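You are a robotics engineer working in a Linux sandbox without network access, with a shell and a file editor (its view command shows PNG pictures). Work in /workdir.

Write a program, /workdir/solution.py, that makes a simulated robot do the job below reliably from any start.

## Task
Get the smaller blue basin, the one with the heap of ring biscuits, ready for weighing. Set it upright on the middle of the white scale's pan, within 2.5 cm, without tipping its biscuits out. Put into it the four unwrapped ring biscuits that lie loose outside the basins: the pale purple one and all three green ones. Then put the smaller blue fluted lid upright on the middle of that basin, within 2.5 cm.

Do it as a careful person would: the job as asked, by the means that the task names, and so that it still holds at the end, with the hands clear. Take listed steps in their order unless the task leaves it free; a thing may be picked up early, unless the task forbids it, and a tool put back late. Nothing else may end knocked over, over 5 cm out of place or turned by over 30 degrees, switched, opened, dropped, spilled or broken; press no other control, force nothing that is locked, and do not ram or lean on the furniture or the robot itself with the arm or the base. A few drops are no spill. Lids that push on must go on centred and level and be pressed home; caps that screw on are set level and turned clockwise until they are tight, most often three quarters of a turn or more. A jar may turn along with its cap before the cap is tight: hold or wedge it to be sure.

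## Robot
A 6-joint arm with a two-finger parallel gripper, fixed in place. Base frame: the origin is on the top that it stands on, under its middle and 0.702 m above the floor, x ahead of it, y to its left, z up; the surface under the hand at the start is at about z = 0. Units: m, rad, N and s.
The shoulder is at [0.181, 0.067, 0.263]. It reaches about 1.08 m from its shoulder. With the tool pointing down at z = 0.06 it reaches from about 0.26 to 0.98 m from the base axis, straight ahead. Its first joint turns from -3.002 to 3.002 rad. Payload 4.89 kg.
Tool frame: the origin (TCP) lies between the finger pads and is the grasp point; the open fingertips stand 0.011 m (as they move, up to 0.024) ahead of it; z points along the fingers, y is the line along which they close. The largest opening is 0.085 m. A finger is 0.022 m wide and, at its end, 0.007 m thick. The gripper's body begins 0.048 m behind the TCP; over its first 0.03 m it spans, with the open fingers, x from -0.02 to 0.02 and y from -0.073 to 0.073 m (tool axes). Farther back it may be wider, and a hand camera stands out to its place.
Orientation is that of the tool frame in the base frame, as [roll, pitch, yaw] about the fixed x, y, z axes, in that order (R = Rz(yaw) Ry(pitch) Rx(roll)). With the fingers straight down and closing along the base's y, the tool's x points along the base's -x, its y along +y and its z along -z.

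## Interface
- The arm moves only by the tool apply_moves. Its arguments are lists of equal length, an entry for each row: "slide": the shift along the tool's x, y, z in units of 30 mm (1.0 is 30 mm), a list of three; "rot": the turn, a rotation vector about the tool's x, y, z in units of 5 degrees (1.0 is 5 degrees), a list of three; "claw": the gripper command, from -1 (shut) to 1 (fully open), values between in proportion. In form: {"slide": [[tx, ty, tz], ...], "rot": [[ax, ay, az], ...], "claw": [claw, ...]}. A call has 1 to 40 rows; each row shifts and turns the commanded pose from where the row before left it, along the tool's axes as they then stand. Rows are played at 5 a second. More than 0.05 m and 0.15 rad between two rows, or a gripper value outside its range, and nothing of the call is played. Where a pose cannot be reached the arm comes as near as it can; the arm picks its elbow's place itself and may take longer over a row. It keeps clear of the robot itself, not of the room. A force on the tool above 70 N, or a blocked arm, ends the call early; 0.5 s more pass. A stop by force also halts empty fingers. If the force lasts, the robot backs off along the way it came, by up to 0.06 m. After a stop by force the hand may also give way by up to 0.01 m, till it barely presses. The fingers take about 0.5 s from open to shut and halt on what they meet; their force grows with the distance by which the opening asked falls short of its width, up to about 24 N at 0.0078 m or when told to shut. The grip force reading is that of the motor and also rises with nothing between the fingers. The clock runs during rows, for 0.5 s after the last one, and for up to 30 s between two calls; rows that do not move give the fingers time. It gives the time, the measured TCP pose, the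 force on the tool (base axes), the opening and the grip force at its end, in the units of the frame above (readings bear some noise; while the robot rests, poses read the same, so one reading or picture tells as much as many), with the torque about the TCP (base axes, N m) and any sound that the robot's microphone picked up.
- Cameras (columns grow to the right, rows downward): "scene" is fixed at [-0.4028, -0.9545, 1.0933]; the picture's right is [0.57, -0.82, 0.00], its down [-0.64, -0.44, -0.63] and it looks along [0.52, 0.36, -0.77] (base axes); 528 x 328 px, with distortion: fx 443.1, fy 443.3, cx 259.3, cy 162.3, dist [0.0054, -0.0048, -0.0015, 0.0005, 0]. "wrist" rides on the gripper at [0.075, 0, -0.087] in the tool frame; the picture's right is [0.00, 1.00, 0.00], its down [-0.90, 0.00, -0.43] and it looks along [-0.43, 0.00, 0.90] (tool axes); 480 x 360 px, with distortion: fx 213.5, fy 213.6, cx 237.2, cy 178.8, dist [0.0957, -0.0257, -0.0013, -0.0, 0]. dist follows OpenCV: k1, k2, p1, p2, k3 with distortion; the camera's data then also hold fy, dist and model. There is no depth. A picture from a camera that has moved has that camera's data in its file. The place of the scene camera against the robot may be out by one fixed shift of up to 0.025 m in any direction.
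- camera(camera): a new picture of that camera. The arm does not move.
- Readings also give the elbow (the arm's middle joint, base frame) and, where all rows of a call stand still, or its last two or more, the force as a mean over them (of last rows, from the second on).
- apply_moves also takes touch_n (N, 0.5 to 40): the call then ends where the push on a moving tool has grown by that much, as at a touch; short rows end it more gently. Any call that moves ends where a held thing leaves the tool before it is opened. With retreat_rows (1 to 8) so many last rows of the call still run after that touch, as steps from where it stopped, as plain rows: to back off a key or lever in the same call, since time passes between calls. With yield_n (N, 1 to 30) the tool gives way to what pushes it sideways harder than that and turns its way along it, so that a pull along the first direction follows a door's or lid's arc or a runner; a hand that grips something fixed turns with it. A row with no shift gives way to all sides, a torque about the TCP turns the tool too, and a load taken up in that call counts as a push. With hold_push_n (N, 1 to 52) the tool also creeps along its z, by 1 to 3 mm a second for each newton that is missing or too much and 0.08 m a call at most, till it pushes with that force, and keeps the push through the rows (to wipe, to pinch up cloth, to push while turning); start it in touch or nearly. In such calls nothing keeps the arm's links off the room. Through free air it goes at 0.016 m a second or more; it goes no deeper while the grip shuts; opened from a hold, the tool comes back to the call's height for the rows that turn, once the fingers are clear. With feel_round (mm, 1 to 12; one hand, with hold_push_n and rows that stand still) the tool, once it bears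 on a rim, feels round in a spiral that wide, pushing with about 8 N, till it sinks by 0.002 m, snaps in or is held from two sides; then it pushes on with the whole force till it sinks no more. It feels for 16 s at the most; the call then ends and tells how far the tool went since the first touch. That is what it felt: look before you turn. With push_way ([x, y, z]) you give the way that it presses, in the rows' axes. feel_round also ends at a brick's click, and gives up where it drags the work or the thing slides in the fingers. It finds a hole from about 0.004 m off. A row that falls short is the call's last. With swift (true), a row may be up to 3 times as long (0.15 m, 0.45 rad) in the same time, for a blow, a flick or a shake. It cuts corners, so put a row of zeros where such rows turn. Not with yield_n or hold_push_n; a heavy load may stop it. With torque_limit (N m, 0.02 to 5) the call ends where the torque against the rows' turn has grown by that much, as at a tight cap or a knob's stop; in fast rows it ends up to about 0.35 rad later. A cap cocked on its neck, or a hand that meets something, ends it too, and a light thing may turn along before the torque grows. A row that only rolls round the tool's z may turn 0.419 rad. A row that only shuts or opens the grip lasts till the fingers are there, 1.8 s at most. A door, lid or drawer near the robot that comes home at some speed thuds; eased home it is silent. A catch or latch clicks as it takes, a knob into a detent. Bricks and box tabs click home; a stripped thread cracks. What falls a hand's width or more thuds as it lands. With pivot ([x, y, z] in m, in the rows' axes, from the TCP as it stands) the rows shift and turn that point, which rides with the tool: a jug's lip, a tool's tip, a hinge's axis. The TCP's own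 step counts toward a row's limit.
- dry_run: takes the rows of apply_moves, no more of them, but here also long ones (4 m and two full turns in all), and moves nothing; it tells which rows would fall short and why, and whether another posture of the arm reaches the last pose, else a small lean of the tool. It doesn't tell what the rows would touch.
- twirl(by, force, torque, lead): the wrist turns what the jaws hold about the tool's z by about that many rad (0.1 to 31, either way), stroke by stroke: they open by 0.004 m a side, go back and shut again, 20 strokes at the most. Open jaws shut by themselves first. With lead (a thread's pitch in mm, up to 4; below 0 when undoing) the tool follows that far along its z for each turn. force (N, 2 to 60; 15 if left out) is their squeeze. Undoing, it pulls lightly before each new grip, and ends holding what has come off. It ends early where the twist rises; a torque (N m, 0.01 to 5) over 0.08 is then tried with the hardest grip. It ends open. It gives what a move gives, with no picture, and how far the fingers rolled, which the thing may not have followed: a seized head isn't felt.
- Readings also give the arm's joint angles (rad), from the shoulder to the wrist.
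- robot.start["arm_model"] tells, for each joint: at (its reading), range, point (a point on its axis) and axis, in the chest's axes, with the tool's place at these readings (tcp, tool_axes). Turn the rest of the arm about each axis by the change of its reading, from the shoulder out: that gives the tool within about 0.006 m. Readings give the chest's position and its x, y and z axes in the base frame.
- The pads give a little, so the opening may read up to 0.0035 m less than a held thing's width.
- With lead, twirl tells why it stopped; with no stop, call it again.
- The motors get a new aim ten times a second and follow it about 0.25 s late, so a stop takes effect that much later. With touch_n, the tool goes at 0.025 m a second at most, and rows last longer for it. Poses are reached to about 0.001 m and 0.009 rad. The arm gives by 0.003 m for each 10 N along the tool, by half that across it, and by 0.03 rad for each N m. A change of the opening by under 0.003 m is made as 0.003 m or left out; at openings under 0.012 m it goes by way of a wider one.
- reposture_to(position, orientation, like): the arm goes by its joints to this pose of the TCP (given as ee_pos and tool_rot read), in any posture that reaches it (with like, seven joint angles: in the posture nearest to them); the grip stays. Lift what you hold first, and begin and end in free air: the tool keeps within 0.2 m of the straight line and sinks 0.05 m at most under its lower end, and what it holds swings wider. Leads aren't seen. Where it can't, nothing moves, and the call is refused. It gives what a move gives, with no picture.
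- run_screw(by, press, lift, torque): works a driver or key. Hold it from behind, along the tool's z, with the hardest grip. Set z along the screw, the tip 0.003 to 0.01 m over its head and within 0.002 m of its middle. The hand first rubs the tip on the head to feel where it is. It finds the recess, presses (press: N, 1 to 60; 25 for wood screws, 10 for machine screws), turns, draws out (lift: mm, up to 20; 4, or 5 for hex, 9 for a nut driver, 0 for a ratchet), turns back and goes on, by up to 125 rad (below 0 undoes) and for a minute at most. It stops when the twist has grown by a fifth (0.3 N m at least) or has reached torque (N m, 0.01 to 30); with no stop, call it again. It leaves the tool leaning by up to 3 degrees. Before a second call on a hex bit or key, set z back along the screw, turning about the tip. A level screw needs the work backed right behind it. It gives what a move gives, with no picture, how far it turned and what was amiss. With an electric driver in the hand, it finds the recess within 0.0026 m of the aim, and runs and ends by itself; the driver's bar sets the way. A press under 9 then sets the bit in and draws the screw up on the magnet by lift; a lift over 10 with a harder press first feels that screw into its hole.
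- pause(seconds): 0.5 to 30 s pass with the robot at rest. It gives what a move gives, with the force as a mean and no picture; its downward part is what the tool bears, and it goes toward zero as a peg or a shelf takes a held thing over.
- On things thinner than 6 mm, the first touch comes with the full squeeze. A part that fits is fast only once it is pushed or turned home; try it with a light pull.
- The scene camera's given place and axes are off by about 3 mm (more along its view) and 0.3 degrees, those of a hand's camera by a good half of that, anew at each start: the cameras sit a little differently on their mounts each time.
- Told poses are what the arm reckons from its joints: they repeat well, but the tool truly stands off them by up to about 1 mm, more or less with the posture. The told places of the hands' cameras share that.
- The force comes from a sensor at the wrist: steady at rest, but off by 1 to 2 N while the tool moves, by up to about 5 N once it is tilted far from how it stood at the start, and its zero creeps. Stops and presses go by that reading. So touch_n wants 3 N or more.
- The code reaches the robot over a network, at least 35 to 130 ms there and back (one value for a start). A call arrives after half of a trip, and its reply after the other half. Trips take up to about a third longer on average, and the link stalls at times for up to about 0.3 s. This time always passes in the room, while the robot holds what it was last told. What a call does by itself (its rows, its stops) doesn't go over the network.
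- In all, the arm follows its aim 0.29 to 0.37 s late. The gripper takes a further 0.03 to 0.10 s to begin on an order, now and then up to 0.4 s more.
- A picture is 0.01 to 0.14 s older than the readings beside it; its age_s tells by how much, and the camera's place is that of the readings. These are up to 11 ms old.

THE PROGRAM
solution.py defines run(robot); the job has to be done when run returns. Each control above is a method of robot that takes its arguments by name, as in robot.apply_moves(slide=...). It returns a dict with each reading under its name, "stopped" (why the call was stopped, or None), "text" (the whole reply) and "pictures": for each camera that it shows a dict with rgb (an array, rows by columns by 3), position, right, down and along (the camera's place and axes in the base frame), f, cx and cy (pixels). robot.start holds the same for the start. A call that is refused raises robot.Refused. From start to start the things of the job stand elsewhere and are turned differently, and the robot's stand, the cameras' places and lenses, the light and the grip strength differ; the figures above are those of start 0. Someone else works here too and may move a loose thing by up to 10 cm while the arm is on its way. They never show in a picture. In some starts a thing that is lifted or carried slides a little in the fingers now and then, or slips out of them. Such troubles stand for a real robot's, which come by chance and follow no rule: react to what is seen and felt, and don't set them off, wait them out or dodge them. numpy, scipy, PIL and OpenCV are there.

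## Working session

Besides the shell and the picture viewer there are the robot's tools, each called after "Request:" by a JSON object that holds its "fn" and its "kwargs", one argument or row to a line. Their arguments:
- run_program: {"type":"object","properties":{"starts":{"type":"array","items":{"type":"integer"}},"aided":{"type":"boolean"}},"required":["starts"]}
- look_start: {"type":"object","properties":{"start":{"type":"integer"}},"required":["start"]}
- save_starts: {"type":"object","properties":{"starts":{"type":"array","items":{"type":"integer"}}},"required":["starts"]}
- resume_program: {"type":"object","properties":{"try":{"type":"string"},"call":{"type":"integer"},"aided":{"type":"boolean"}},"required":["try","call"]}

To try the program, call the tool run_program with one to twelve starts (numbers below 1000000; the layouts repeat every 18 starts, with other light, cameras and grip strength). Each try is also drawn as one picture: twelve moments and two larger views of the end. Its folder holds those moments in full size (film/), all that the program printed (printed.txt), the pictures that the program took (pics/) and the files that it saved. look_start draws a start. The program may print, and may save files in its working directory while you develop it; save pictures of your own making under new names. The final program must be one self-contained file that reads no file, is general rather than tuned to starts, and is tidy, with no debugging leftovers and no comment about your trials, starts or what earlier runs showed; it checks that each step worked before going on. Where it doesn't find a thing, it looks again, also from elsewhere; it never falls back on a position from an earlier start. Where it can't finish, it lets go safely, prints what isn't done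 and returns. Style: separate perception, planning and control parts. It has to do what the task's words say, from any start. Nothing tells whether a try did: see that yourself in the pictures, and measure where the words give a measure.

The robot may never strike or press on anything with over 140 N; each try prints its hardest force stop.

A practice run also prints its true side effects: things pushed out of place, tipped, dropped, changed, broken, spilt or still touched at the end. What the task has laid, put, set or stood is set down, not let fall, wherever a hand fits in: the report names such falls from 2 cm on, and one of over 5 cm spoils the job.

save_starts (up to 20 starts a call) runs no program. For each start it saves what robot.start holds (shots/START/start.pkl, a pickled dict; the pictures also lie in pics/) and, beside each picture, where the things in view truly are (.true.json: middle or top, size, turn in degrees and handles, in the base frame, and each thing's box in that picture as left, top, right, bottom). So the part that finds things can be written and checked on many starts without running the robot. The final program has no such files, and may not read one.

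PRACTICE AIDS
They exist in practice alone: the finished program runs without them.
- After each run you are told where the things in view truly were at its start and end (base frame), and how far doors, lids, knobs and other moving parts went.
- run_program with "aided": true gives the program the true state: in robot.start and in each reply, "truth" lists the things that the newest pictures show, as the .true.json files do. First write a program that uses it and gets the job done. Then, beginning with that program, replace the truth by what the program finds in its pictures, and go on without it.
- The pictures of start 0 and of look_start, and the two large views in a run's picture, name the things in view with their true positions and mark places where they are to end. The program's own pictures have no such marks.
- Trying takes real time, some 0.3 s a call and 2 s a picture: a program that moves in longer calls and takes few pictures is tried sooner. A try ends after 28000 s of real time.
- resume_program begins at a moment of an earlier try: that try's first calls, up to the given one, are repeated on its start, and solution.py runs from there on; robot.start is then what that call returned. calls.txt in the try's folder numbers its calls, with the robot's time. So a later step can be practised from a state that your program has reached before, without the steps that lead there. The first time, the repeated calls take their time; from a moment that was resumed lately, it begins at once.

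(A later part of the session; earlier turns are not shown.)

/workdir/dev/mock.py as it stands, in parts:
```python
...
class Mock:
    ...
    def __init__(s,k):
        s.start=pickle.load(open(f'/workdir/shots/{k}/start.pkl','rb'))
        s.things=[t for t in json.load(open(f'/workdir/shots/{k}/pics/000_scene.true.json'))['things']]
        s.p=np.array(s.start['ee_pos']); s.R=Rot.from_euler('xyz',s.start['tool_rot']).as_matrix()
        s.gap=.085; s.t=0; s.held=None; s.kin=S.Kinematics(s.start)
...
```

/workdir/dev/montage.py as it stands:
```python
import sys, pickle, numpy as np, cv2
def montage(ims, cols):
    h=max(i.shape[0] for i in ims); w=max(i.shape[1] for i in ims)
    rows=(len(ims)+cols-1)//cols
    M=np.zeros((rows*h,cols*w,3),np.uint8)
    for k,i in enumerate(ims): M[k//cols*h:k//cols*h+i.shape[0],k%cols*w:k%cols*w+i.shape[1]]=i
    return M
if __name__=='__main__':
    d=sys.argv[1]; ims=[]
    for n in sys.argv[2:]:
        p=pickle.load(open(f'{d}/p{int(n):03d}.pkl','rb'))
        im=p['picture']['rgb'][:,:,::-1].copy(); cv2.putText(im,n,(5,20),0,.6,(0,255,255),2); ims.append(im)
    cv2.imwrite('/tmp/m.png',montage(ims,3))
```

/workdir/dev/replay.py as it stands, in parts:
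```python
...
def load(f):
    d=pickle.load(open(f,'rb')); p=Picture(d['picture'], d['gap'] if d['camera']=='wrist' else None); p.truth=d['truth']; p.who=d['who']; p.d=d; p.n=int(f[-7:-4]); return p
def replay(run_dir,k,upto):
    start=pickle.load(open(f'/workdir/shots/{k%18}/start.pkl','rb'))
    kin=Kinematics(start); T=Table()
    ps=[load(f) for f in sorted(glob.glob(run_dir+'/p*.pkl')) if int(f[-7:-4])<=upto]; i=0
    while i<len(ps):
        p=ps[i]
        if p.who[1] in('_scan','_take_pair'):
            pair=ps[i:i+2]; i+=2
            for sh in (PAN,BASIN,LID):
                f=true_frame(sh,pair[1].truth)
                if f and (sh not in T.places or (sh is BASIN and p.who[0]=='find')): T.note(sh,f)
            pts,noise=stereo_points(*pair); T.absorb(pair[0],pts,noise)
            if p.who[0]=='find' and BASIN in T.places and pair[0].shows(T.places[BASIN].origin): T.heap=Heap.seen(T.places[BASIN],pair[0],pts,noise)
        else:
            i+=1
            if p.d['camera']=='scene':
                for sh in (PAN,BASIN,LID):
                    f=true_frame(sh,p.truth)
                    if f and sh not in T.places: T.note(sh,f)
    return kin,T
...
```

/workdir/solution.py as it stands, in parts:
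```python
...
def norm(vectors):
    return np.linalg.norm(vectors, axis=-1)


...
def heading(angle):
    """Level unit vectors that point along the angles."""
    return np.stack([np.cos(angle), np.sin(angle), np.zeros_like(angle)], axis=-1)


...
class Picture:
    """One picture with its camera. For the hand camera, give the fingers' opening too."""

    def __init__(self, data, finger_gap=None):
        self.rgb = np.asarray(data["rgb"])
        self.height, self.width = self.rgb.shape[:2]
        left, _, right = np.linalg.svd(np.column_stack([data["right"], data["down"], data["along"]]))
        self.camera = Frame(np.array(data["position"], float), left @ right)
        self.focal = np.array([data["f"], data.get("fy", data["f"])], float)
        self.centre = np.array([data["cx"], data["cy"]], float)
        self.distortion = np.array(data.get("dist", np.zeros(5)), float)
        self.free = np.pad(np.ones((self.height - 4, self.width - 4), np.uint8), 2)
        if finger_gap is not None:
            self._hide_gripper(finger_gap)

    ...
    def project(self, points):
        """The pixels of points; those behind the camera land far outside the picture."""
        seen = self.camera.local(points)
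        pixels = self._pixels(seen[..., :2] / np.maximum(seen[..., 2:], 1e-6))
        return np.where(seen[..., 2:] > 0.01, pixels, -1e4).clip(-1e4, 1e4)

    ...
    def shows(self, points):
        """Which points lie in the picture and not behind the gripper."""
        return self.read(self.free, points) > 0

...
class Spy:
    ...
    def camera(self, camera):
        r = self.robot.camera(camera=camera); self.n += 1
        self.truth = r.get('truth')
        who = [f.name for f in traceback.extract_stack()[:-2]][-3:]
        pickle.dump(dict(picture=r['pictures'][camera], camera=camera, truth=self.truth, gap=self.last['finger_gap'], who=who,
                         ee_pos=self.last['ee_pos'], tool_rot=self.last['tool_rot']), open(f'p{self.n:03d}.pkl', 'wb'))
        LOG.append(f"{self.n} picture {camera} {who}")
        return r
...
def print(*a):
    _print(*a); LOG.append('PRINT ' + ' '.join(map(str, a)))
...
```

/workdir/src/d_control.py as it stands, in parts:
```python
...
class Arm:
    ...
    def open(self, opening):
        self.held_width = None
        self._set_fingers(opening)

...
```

View /tmp/m.png

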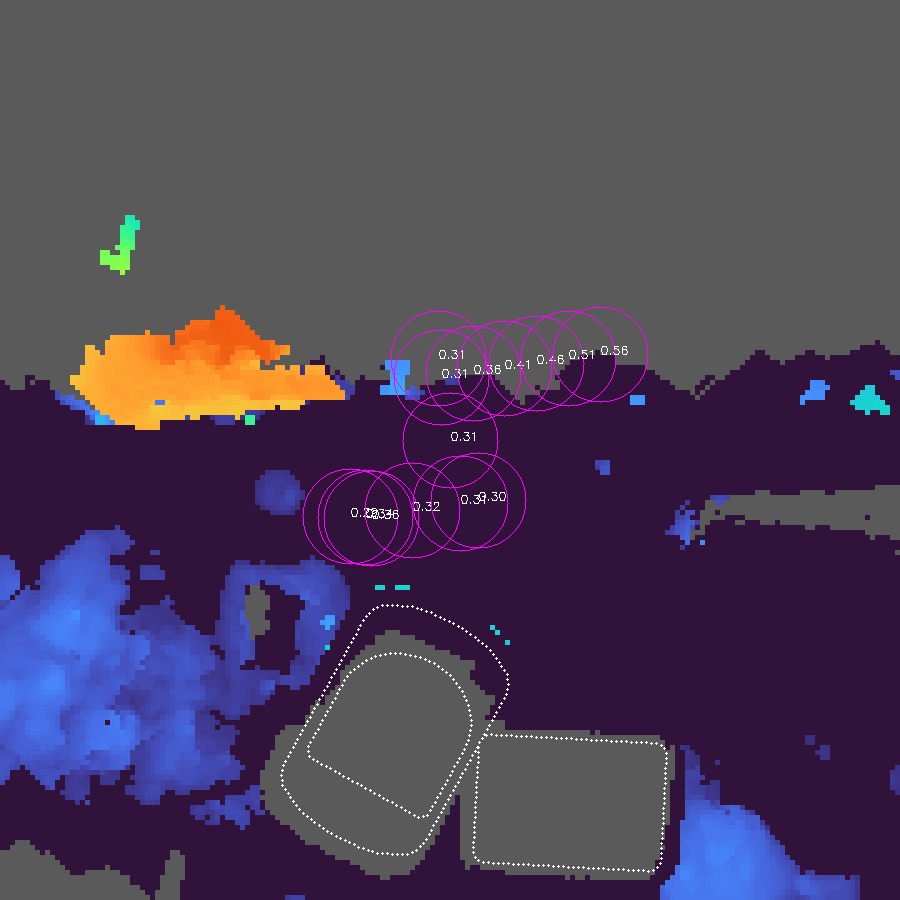

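```bash
cd /workdir && cut -c1-330 runs/012_start1/log.txt | grep -v "rings (\|locate " | sed -n '18,75p'; grep -c DRY runs/012_start*/log.txt; grep -B3 -A6 "slipped" runs/012_start12/log.txt | cut -c1-260 | grep -v "rings (\|locate "; grep "locate lid" runs/012_start12/log.txt | tail -4; python3 dev/montage.py runs/012_start12 186 191 195 201 206 208
```

```text
23 picture wrist ['_overview', '_take_pair', 'picture']
25 t=23.5 _take_pair>reach>follow rows=9 p=[0.3664, -0.4961, 0.1682] rpy=[180.0, -12.0, 93.0] F=[-0.1, 0.4, 0.9] T=[-0.1, 0.0, -0.01] gap=0.0853 sq=0.0  
26 picture wrist ['find', '_take_pair', 'picture']
27 t=25.2 _take_pair>go>follow rows=4 p=[0.3248, -0.4972, 0.169] rpy=[-180.0, -12.0, 92.0] F=[0.4, -0.4, 0.0] T=[0.02, 0.07, 0.0] gap=0.0853 sq=0.0  
28 picture wrist ['find', '_take_pair', 'picture']
29 t=26.8 _run_code>set_basin_on_pan>open rows=2 p=[0.3248, -0.4972, 0.1689] rpy=[-180.0, -12.0, 92.0] F=[0.2, -0.1, 0.4] T=[-0.02, 0.02, -0.01] gap=0.0421 sq=0.0  
31 t=30.8 set_basin_on_pan>reach>follow rows=15 p=[0.2747, -0.3732, 0.1037] rpy=[145.0, 0.0, 45.0] F=[-0.8, -0.4, -1.3] T=[0.0, -0.23, 0.09] gap=0.0421 sq=0.1  
32 picture wrist ['_take', 'glance', 'picture']
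33 t=32.4 _take>go>follow rows=4 p=[0.2865, -0.3852, 0.0781] rpy=[145.0, 0.0, 45.0] F=[-0.9, 0.3, -1.2] T=[-0.08, -0.24, 0.06] gap=0.0421 sq=0.1  
34 t=34.8 set_basin_on_pan>_take>feel_toward rows=8 p=[0.2988, -0.3981, 0.0549] rpy=[145.0, -0.0, 45.0] F=[-1.2, -0.1, -1.2] T=[-0.04, -0.27, 0.09] gap=0.0421 sq=0.1  
35 t=36.1 set_basin_on_pan>_take>grip_firmly rows=2 p=[0.2989, -0.3981, 0.0543] rpy=[145.0, -0.0, 45.0] F=[-1.1, -0.3, -1.7] T=[0.02, -0.24, 0.1] gap=0.0151 sq=23.7  
36 t=37.9 set_basin_on_pan>carry>follow rows=5 p=[0.299, -0.3974, 0.0825] rpy=[145.0, -0.0, 45.0] F=[-1.0, -0.5, -3.2] T=[0.03, -0.24, 0.11] gap=0.0151 sq=23.7  
37 picture wrist ['set_basin_on_pan', 'glance', 'picture']
38 picture scene ['carry_out', 'set_basin_on_pan', 'picture']
39 DRY would fall short: row 3, 4, 5, 6, 7, 8, 9, 10, 11, 12, 13, 14 (row 3: the arm would meet the robot's body; short by 0.033 m and 0.035 rad; another posture of the arm reaches the last pose)
PRINT Looking again, as there is no clear way for the arm.
40 t=40.7 _carry_to_bare_table>go>follow rows=5 p=[0.2989, -0.3973, 0.1223] rpy=[145.0, -0.0, 45.0] F=[-1.0, -0.7, -3.5] T=[0.05, -0.27, 0.13] gap=0.0151 sq=23.8  
42 t=42.4 reach>carry>follow rows=4 p=[0.299, -0.3974, 0.1062] rpy=[145.0, -0.0, 45.0] F=[-0.9, -0.6, -2.9] T=[0.07, -0.22, 0.12] gap=0.0151 sq=23.6  
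43 t=46.1 let_go>_lower>feel_toward rows=27 p=[0.2987, -0.3974, 0.0543] rpy=[145.0, 0.0, 45.0] F=[-1.2, -1.1, -1.1] T=[0.02, -0.24, 0.12] gap=0.0151 sq=23.7 stopped in row 15: the force on the tool changed by as much as was asked; the commanded pose now lies on the row's line, as far along as the tool got 
44 t=47.5 _draw_back>_release>open rows=2 p=[0.2987, -0.3974, 0.0542] rpy=[145.0, 0.0, 45.0] F=[-0.8, -0.3, -1.7] T=[-0.03, -0.27, 0.1] gap=0.0424 sq=0.1  
45 t=49.0 _draw_back>go>follow rows=4 p=[0.2781, -0.3769, 0.0947] rpy=[145.0, -0.0, 45.0] F=[-0.8, -0.9, -2.4] T=[0.01, -0.31, 0.12] gap=0.0424 sq=0.2  
47 t=52.2 _take_pair>reach>follow rows=11 p=[0.2989, -0.4803, 0.1696] rpy=[180.0, -12.0, 62.0] F=[-0.4, 0.4, 0.0] T=[-0.07, -0.03, -0.02] gap=0.0424 sq=0.0  
48 picture wrist ['find', '_take_pair', 'picture']
49 t=53.9 _take_pair>go>follow rows=4 p=[0.3367, -0.5, 0.1693] rpy=[180.0, -12.0, 63.0] F=[-0.4, 0.3, 0.3] T=[-0.08, -0.05, -0.02] gap=0.0424 sq=0.0  
50 picture wrist ['find', '_take_pair', 'picture']
51 t=55.4 _run_code>set_basin_on_pan>open rows=2 p=[0.3367, -0.5, 0.1694] rpy=[180.0, -12.0, 63.0] F=[-0.2, -0.1, 0.5] T=[-0.03, -0.03, -0.01] gap=0.0424 sq=0.0  
53 t=58.5 set_basin_on_pan>reach>follow rows=11 p=[0.2759, -0.3744, 0.1034] rpy=[145.0, 0.0, 45.0] F=[-0.6, -0.8, -1.2] T=[0.06, -0.21, 0.12] gap=0.0424 sq=0.1  
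54 picture wrist ['_take', 'glance', 'picture']
55 t=60.1 _take>go>follow rows=4 p=[0.2884, -0.3868, 0.0791] rpy=[145.0, 0.0, 45.0] F=[-1.2, -0.6, -1.4] T=[0.01, -0.3, 0.14] gap=0.0424 sq=0.1  
56 t=62.5 set_basin_on_pan>_take>feel_toward rows=8 p=[0.3004, -0.3992, 0.0542] rpy=[145.0, 0.0, 45.0] F=[-0.9, -0.5, -1.6] T=[-0.01, -0.25, 0.11] gap=0.0424 sq=0.0  
57 t=64.0 set_basin_on_pan>_take>grip_firmly rows=2 p=[0.3004, -0.3992, 0.0538] rpy=[145.0, 0.0, 45.0] F=[-1.1, -0.7, -1.7] T=[0.07, -0.24, 0.13] gap=0.0151 sq=23.4  
58 t=65.8 set_basin_on_pan>carry>follow rows=5 p=[0.301, -0.3989, 0.0815] rpy=[145.0, 0.0, 45.0] F=[-0.7, -0.4, -3.7] T=[-0.01, -0.25, 0.08] gap=0.0151 sq=24.3  
59 picture wrist ['set_basin_on_pan', 'glance', 'picture']
60 picture scene ['carry_out', 'set_basin_on_pan', 'picture']
61 DRY would fall short: row 3, 4, 5, 6, 7, 8, 9, 10, 11, 12, 13 (row 3: the arm would meet the robot's body; short by 0.043 m and 0.052 rad; another posture of the arm reaches the last pose)
PRINT Looking again, as there is no clear way for the arm.
62 t=69.0 _carry_to_bare_table>go>follow rows=5 p=[0.301, -0.3991, 0.1218] rpy=[145.0, 0.0, 45.0] F=[-0.8, -0.6, -3.1] T=[0.05, -0.21, 0.1] gap=0.0151 sq=24.0  
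64 t=70.7 reach>carry>follow rows=4 p=[0.3007, -0.3983, 0.1056] rpy=[145.0, 0.0, 45.0] F=[-0.9, 0.0, -2.9] T=[0.01, -0.22, 0.08] gap=0.0151 sq=23.6  
65 t=74.4 let_go>_lower>feel_toward rows=27 p=[0.3003, -0.3984, 0.0532] rpy=[145.0, 0.0, 45.0] F=[-1.3, -0.8, -1.4] T=[0.04, -0.26, 0.1] gap=0.0151 sq=23.5 stopped in row 15: the force on the tool changed by as much as was asked; the commanded pose now lies on the row's line, as far along as the tool got 
66 t=75.8 _draw_back>_release>open rows=2 p=[0.3003, -0.3984, 0.0532] rpy=[145.0, 0.0, 45.0] F=[-0.9, -0.5, -1.7] T=[0.0, -0.29, 0.11] gap=0.0424 sq=0.1  
67 t=77.3 _draw_back>go>follow rows=4 p=[0.2798, -0.3778, 0.0936] rpy=[145.0, 0.0, 45.0] F=[-0.5, -0.9, -2.4] T=[0.0, -0.28, 0.09] gap=0.0424 sq=0.1  
69 t=80.5 _take_pair>reach>follow rows=11 p=[0.3022, -0.4814, 0.1692] rpy=[-180.0, -12.0, 63.0] F=[-0.6, -0.2, -0.2] T=[0.01, -0.08, -0.02] gap=0.0424 sq=0.1  
70 picture wrist ['find', '_take_pair', 'picture']
71 t=82.2 _take_pair>go>follow rows=4 p=[0.338, -0.5017, 0.1676] rpy=[-180.0, -12.0, 63.0] F=[-0.7, 0.0, 0.1] T=[-0.03, -0.11, -0.03] gap=0.0424 sq=0.0  
72 picture wrist ['find', '_take_pair', 'picture']
73 t=83.7 _run_code>set_basin_on_pan>open rows=2 p=[0.338, -0.5017, 0.1677] rpy=[-180.0, -12.0, 63.0] F=[-0.9, 0.1, 0.2] T=[-0.05, -0.12, -0.03] gap=0.0424 sq=0.1  
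75 t=86.8 set_basin_on_pan>reach>follow rows=11 p=[0.2779, -0.3732, 0.1041] rpy=[145.0, 0.0, 45.0] F=[-1.1, -0.6, -1.6] T=[0.01, -0.28, 0.12] gap=0.0424 sq=0.0  
76 picture wrist ['_take', 'glance', 'picture']
77 t=88.5 _take>go>follow rows=4 p=[0.2899, -0.3875, 0.078] rpy=[145.0, 0.0, 45.0] F=[-1.1, -0.5, -1.7] T=[-0.01, -0.28, 0.12] gap=0.0424 sq=0.1  
78 t=90.8 set_basin_on_pan>_take>feel_toward rows=8 p=[0.3028, -0.3982, 0.0543] rpy=[145.0, 0.0, 45.0] F=[-1.4, -0.4, -1.8] T=[-0.02, -0.33, 0.12] gap=0.0424 sq=0.1  
79 t=92.3 set_basin_on_pan>_take>grip_firmly rows=2 p=[0.3022, -0.3989, 0.054] rpy=[145.0, -0.0, 45.0] F=[-0.9, -0.5, -1.5] T=[0.04, -0.2, 0.1] gap=0.0151 sq=23.5  
80 t=94.1 set_basin_on_pan>carry>follow rows=5 p=[0.3023, -0.3987, 0.0823] rpy=[145.0, -0.0, 45.0] F=[-1.0, -0.9, -3.6] T=[0.06, -0.27, 0.13] gap=0.0151 sq=23.9  
81 picture wrist ['set_basin_on_pan', 'glance', 'picture']
82 picture scene ['carry_out', 'set_basin_on_pan', 'picture']
83 DRY would fall short: row 3, 4, 5, 6, 7, 8, 9, 10, 11, 12, 13, 14 (row 3: the arm would meet the robot's body; short by 0.03 m and 0.035 rad; another posture of the arm reaches the last pose)
PRINT Looking again, as there is no clear way for the arm.
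84 t=97.0 _carry_to_bare_table>go>follow rows=5 p=[0.3026, -0.3989, 0.1227] rpy=[145.0, -0.0, 45.0] F=[-1.2, -0.5, -3.4] T=[0.03, -0.27, 0.11] gap=0.0151 sq=24.3  
86 t=98.7 reach>carry>follow rows=4 p=[0.302, -0.3984, 0.106] rpy=[145.0, -0.0, 45.0] F=[-0.7, -0.7, -3.0] T=[0.07, -0.2, 0.12] gap=0.0151 sq=23.8  
runs/012_start1/log.txt:9
runs/012_start12/log.txt:0
runs/012_start17/log.txt:0
runs/012_start7/log.txt:0
85 t=93.9 reach>carry>follow rows=8 p=[0.215, -0.5111, 0.0734] rpy=[-177.0, -2.0, 45.0] F=[0.0, -0.6, -0.3] T=[0.09, 0.0, 0.01] gap=0.0329 sq=6.9  
86 t=96.4 reach>carry>follow rows=9 p=[0.1516, -0.6675, 0.1645] rpy=[-174.0, -1.0, 25.0] F=[-0.1, -0.1, -0.3] T=[0.01, -0.02, -0.01] gap=0.0329 sq=7.0  
87 t=98.8 reach>carry>follow rows=9 p=[0.1389, -0.7665, 0.1578] rpy=[-173.0, 0.0, 16.0] F=[0.1, -0.1, 0.0] T=[0.02, 0.0, 0.01] gap=0.0307 sq=0.2 stopped in row 9: the held thing left the tool; the commanded pose is now the measured one 
PRINT Looking again, as what was held slipped out of the fingers.
88 t=100.0 _draw_back>_release>open rows=2 p=[0.139, -0.7667, 0.1576] rpy=[-173.0, 0.0, 16.0] F=[-0.3, -0.3, 0.0] T=[0.04, -0.05, 0.01] gap=0.0429 sq=0.0  
89 t=101.5 _draw_back>go>follow rows=4 p=[0.1409, -0.772, 0.2072] rpy=[-173.0, 0.0, 16.0] F=[0.3, -0.4, -0.3] T=[0.06, 0.05, 0.01] gap=0.0429 sq=0.1  
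91 t=103.5 _take_pair>reach>follow rows=6 p=[0.1013, -0.7865, 0.2124] rpy=[180.0, -12.0, 7.0] F=[0.1, -0.4, -0.4] T=[0.07, 0.01, 0.02] gap=0.0429 sq=0.0  
92 picture wrist ['find', '_take_pair', 'picture']
93 t=105.1 _take_pair>go>follow rows=4 p=[0.1063, -0.8269, 0.2112] rpy=[-180.0, -13.0, 7.0] F=[-0.2, -0.8, -1.0] T=[0.12, -0.04, 0.04] gap=0.0429 sq=0.1  
94 picture wrist ['find', '_take_pair', 'picture']
   locate lid (0.0s): [ 0.335 -0.73   0.006] yaw 132.0 tilt 0.0 err [0. 0. 0.] dyaw 0.0
   locate lid (0.0s): [ 0.335 -0.73   0.006] yaw 132.0 tilt 0.0 err [0. 0. 0.] dyaw 0.0
   locate lid (0.0s): [ 0.346 -0.726  0.131] yaw 132.0 tilt 0.0 err [0. 0. 0.] dyaw 0.0
   locate lid (0.0s): [ 0.158 -0.802  0.111] yaw -159.0 tilt 0.0 err [0. 0. 0.] dyaw 0.0
```

View /tmp/m.png

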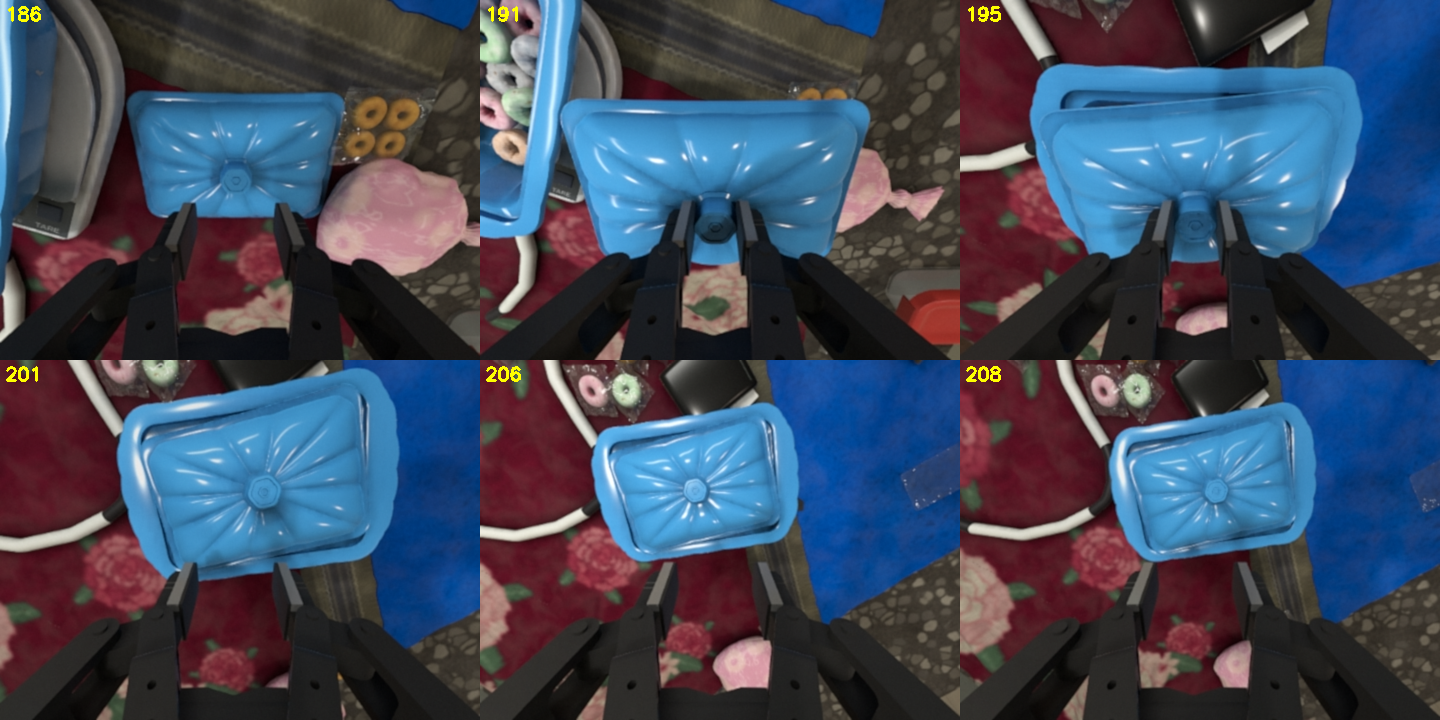

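```bash
cd /workdir && grep -n "set_basin_on_pan', 'glance\|set_basin_on_pan', 'picture" runs/012_start{7,12,17}/log.txt runs/012_start1/log.txt | tail -50 | awk '{print $1,$3}' | tr '\n' ' '; python3 - <<'EOF'
import sys,pickle,cv2,numpy as np,glob
sys.path.insert(0,'dev'); from montage import montage
def im(d,n): return pickle.load(open(f'runs/{d}/p{n:03d}.pkl','rb'))['picture']['rgb'][:,:,::-1].copy()
cv2.imwrite('/tmp/m0.png',montage([cv2.resize(im('012_start12',n)[:280,20:460],None,fx=2,fy=2,interpolation=cv2.INTER_CUBIC) for n in (195,201)],2))
ims=[]
for d in ('012_start1','012_start7','012_start12','012_start17'):
    fs=[f for f in sorted(glob.glob(f'runs/{d}/p*.pkl'))]
    ds=[pickle.load(open(f,'rb')) for f in fs]
    k=max(i for i,x in enumerate(ds) if x['who'][0]=='set_basin_on_pan')
    ims+=[ds[j]['picture']['rgb'][:,:,::-1].copy() for j in (k-3,k,k+1)]
cv2.imwrite('/tmp/m1.png',montage(ims,3))
EOF
```

```text
runs/012_start7/log.txt:57:42 wrist runs/012_start7/log.txt:59:43 scene runs/012_start7/log.txt:63:48 wrist runs/012_start7/log.txt:65:49 scene runs/012_start12/log.txt:71:52 wrist runs/012_start12/log.txt:73:53 scene runs/012_start12/log.txt:77:58 wrist runs/012_start12/log.txt:79:59 scene runs/012_start17/log.txt:64:47 wrist runs/012_start17/log.txt:66:48 scene runs/012_start17/log.txt:71:54 wrist runs/012_start17/log.txt:73:55 scene runs/012_start1/log.txt:50:37 wrist runs/012_start1/log.txt:52:38 scene runs/012_start1/log.txt:73:59 wrist runs/012_start1/log.txt:75:60 scene runs/012_start1/log.txt:96:81 wrist runs/012_start1/log.txt:98:82 scene runs/012_start1/log.txt:119:103 wrist runs/012_start1/log.txt:121:104 scene runs/012_start1/log.txt:142:125 wrist runs/012_start1/log.txt:144:126 scene runs/012_start1/log.txt:165:147 wrist runs/012_start1/log.txt:167:148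 scene runs/012_start1/log.txt:188:169 wrist runs/012_start1/log.txt:190:170 scene runs/012_start1/log.txt:211:189 wrist runs/012_start1/log.txt:213:190 scene runs/012_start1/log.txt:234:211 wrist runs/012_start1/log.txt:236:212 scene runs/012_start1/log.txt:257:233 wrist runs/012_start1/log.txt:259:234 scene runs/012_start1/log.txt:263:239 wrist runs/012_start1/log.txt:265:240 scene 
```

View /tmp/m0.png

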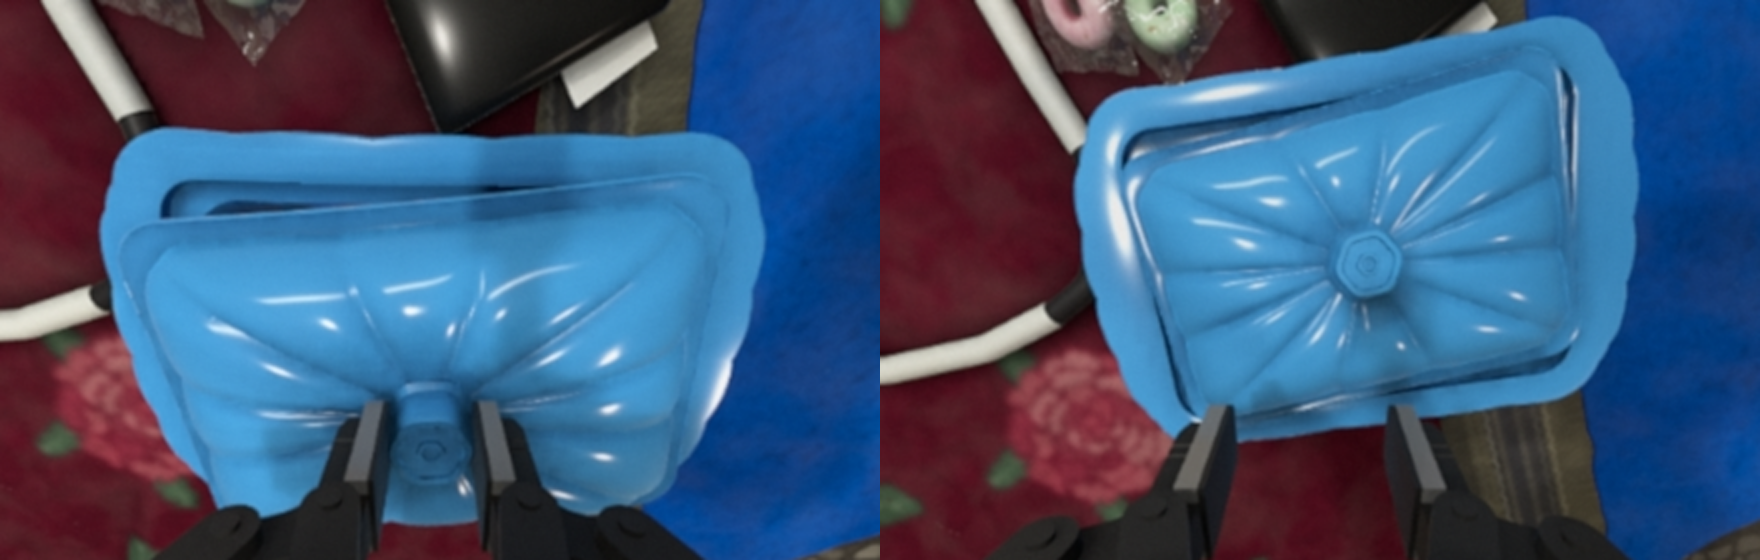

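View /tmp/m1.png

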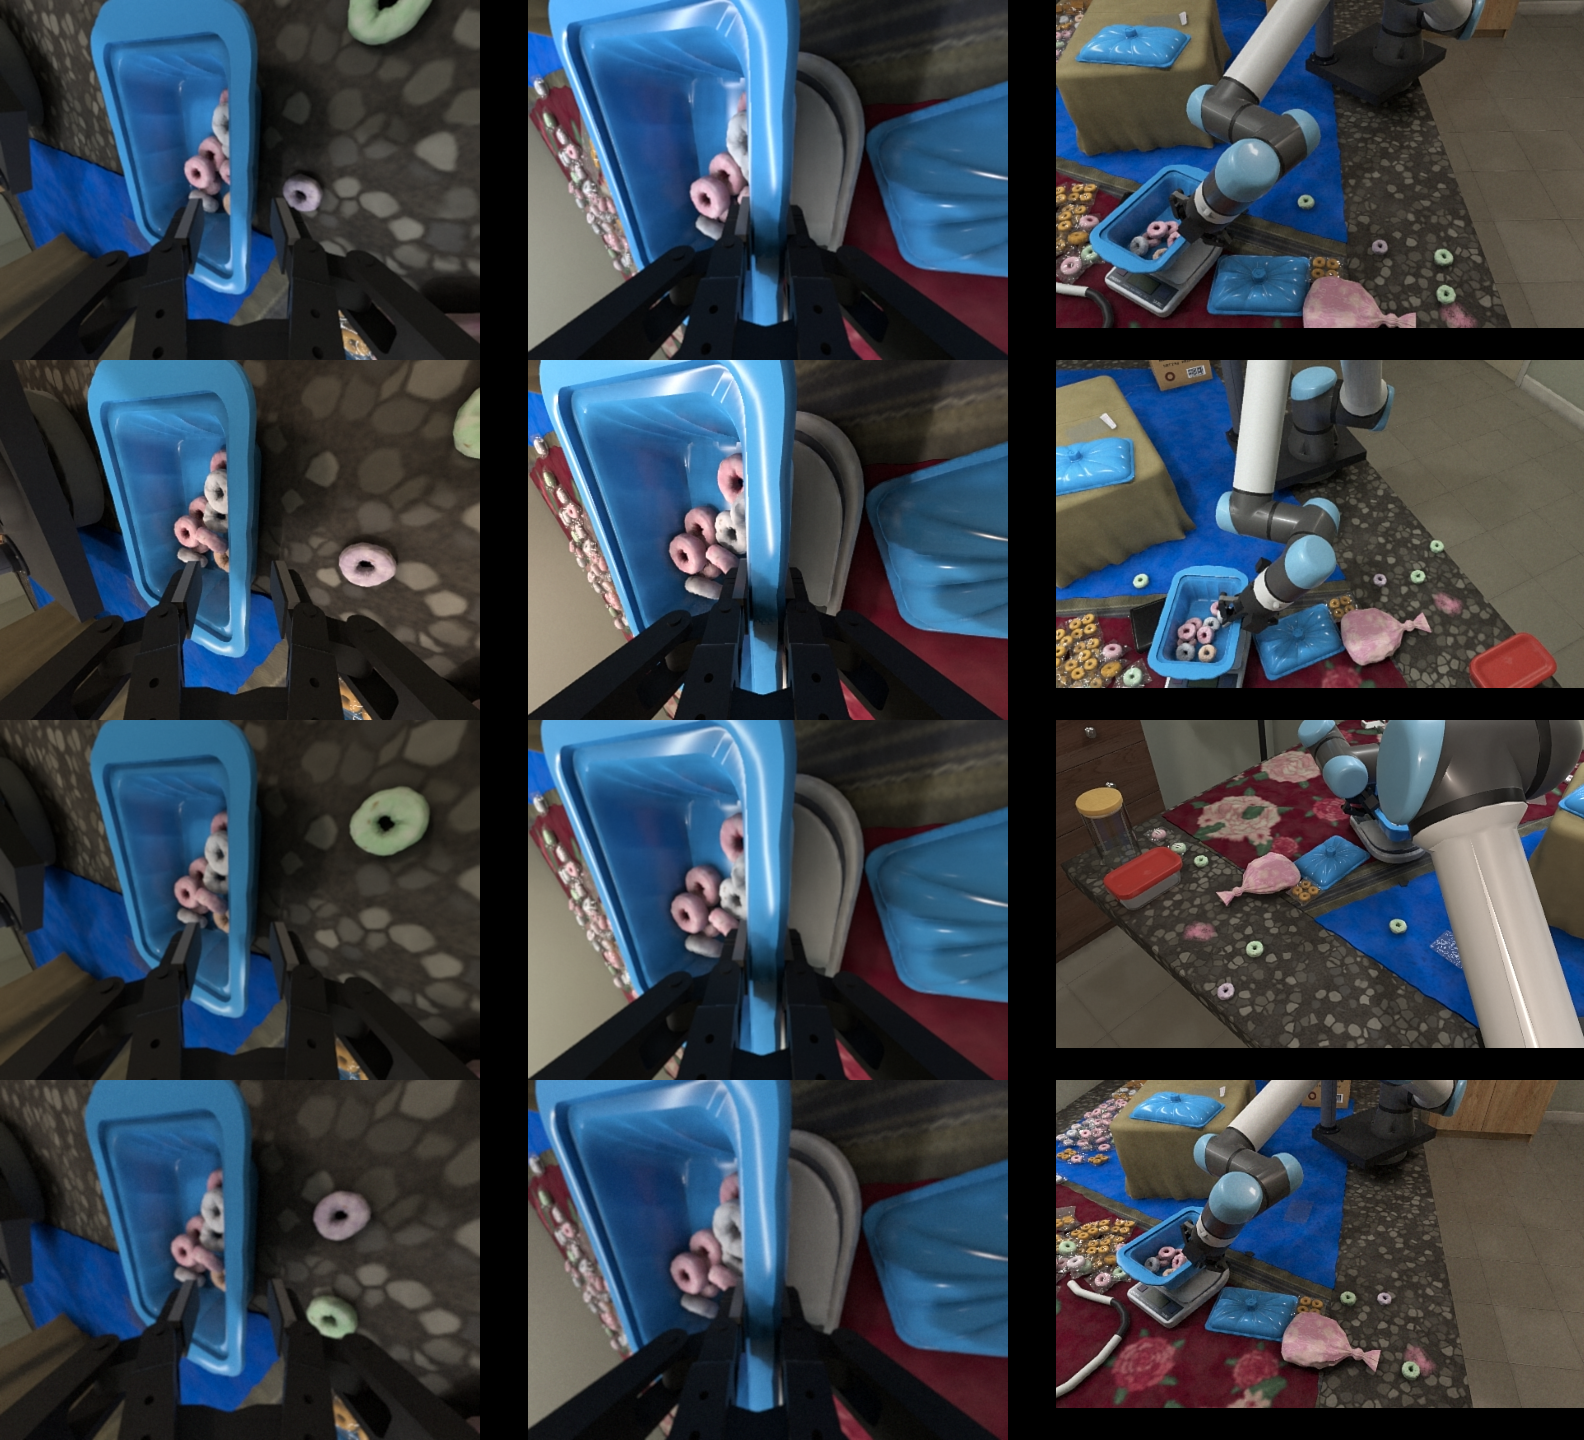

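```bash
cd /workdir && cat > dev/data.py <<'EOF'
import sys, glob, pickle, json, numpy as np, cv2
sys.path.insert(0,'/workdir')
from solution import *
def load(f):
    d=pickle.load(open(f,'rb')); p=Picture(d['picture'], d['gap'] if d['camera']=='wrist' else None)
    p.truth=d['truth']; p.who=d['who']; p.d=d; p.n=int(f[-7:-4]); p.name=f.replace('/workdir/','').replace('runs/','')[:-4]; p.cam=d['camera']; return p
def shots(ks=range(18),cams=('scene','wrist')):
    for k in ks:
        s=pickle.load(open(f'/workdir/shots/{k}/start.pkl','rb'))
        for c in cams:
            p=Picture(s['pictures'][c], s['finger_gap'] if c=='wrist' else None)
            p.truth=json.load(open(f'/workdir/shots/{k}/pics/000_{c}.true.json'))['things']; p.name=f'shot{k}{c[0]}'; p.cam=c; p.who=['shot',c,'']
            yield p
def groups(pattern):
    for d in sorted(glob.glob('/workdir/runs/'+pattern)):
        ps=[load(f) for f in sorted(glob.glob(d+'/p*.pkl'))]; i=0
        while i<len(ps):
            n=2 if ps[i].who[1] in('_scan','_take_pair') and i+1<len(ps) and ps[i+1].n==ps[i].n+2 else 1
            if ps[i].truth is not None: yield ps[i:i+n]
            i+=n
def montage(ims, cols):
    h=max(i.shape[0] for i in ims); w=max(i.shape[1] for i in ims)
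    M=np.zeros(((len(ims)+cols-1)//cols*h,cols*w,3),np.uint8)
    for k,i in enumerate(ims): M[k//cols*h:k//cols*h+i.shape[0],k%cols*w:k%cols*w+i.shape[1]]=i
    return M
def crop(p,c,half=0.045,n=96):
    u=np.linspace(-half,half,n); P=np.stack(np.broadcast_arrays(c[0]+u[:,None],c[1]+u[None],c[2]),-1)
    return cv2.remap(p.rgb,p.project(P).astype(np.float32),None,cv2.INTER_CUBIC)[:,:,::-1].copy()
EOF
python3 - <<'EOF'
import sys; sys.path.insert(0,'/workdir/dev')
from data import *
import random; random.seed(1)
loose={'scene':[],'high':[],'close':[]}; wrap={'scene':[],'high':[],'close':[]}
for p in list(shots(cams=('scene',)))+[g[0] for g in groups('0[01][28]_*')]:
    b=[t for t in p.truth if t['name']=='small serving basin']
    for t in p.truth:
        if 'centre' not in t: continue
        c=np.array(t['centre'])
        if not p.shows(c+0.02*heading(np.arange(6.))).all(): continue
        d=norm(c-p.camera.origin); kind='scene' if p.cam=='scene' else 'high' if d>0.4 else 'close'
        if t['name']=='ring biscuit' and c[2]<0.015 and (not b or norm(c[:2]-b[0]['centre'][:2])>0.09): L=loose
        elif t['name']=='ring biscuit packet': L=wrap
        else: continue
        L[kind].append(crop(p,c+[0,0,.003]))
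ims=[]
for kind in loose:
    for L in (loose,wrap):
        random.shuffle(L[kind]); print(kind,len(L[kind])); ims+=(L[kind]*3)[:32]
cv2.imwrite('/tmp/m.png',montage(ims,16))
EOF
```

```text
scene 167
scene 0
high 106
high 4
close 178
close 25
```

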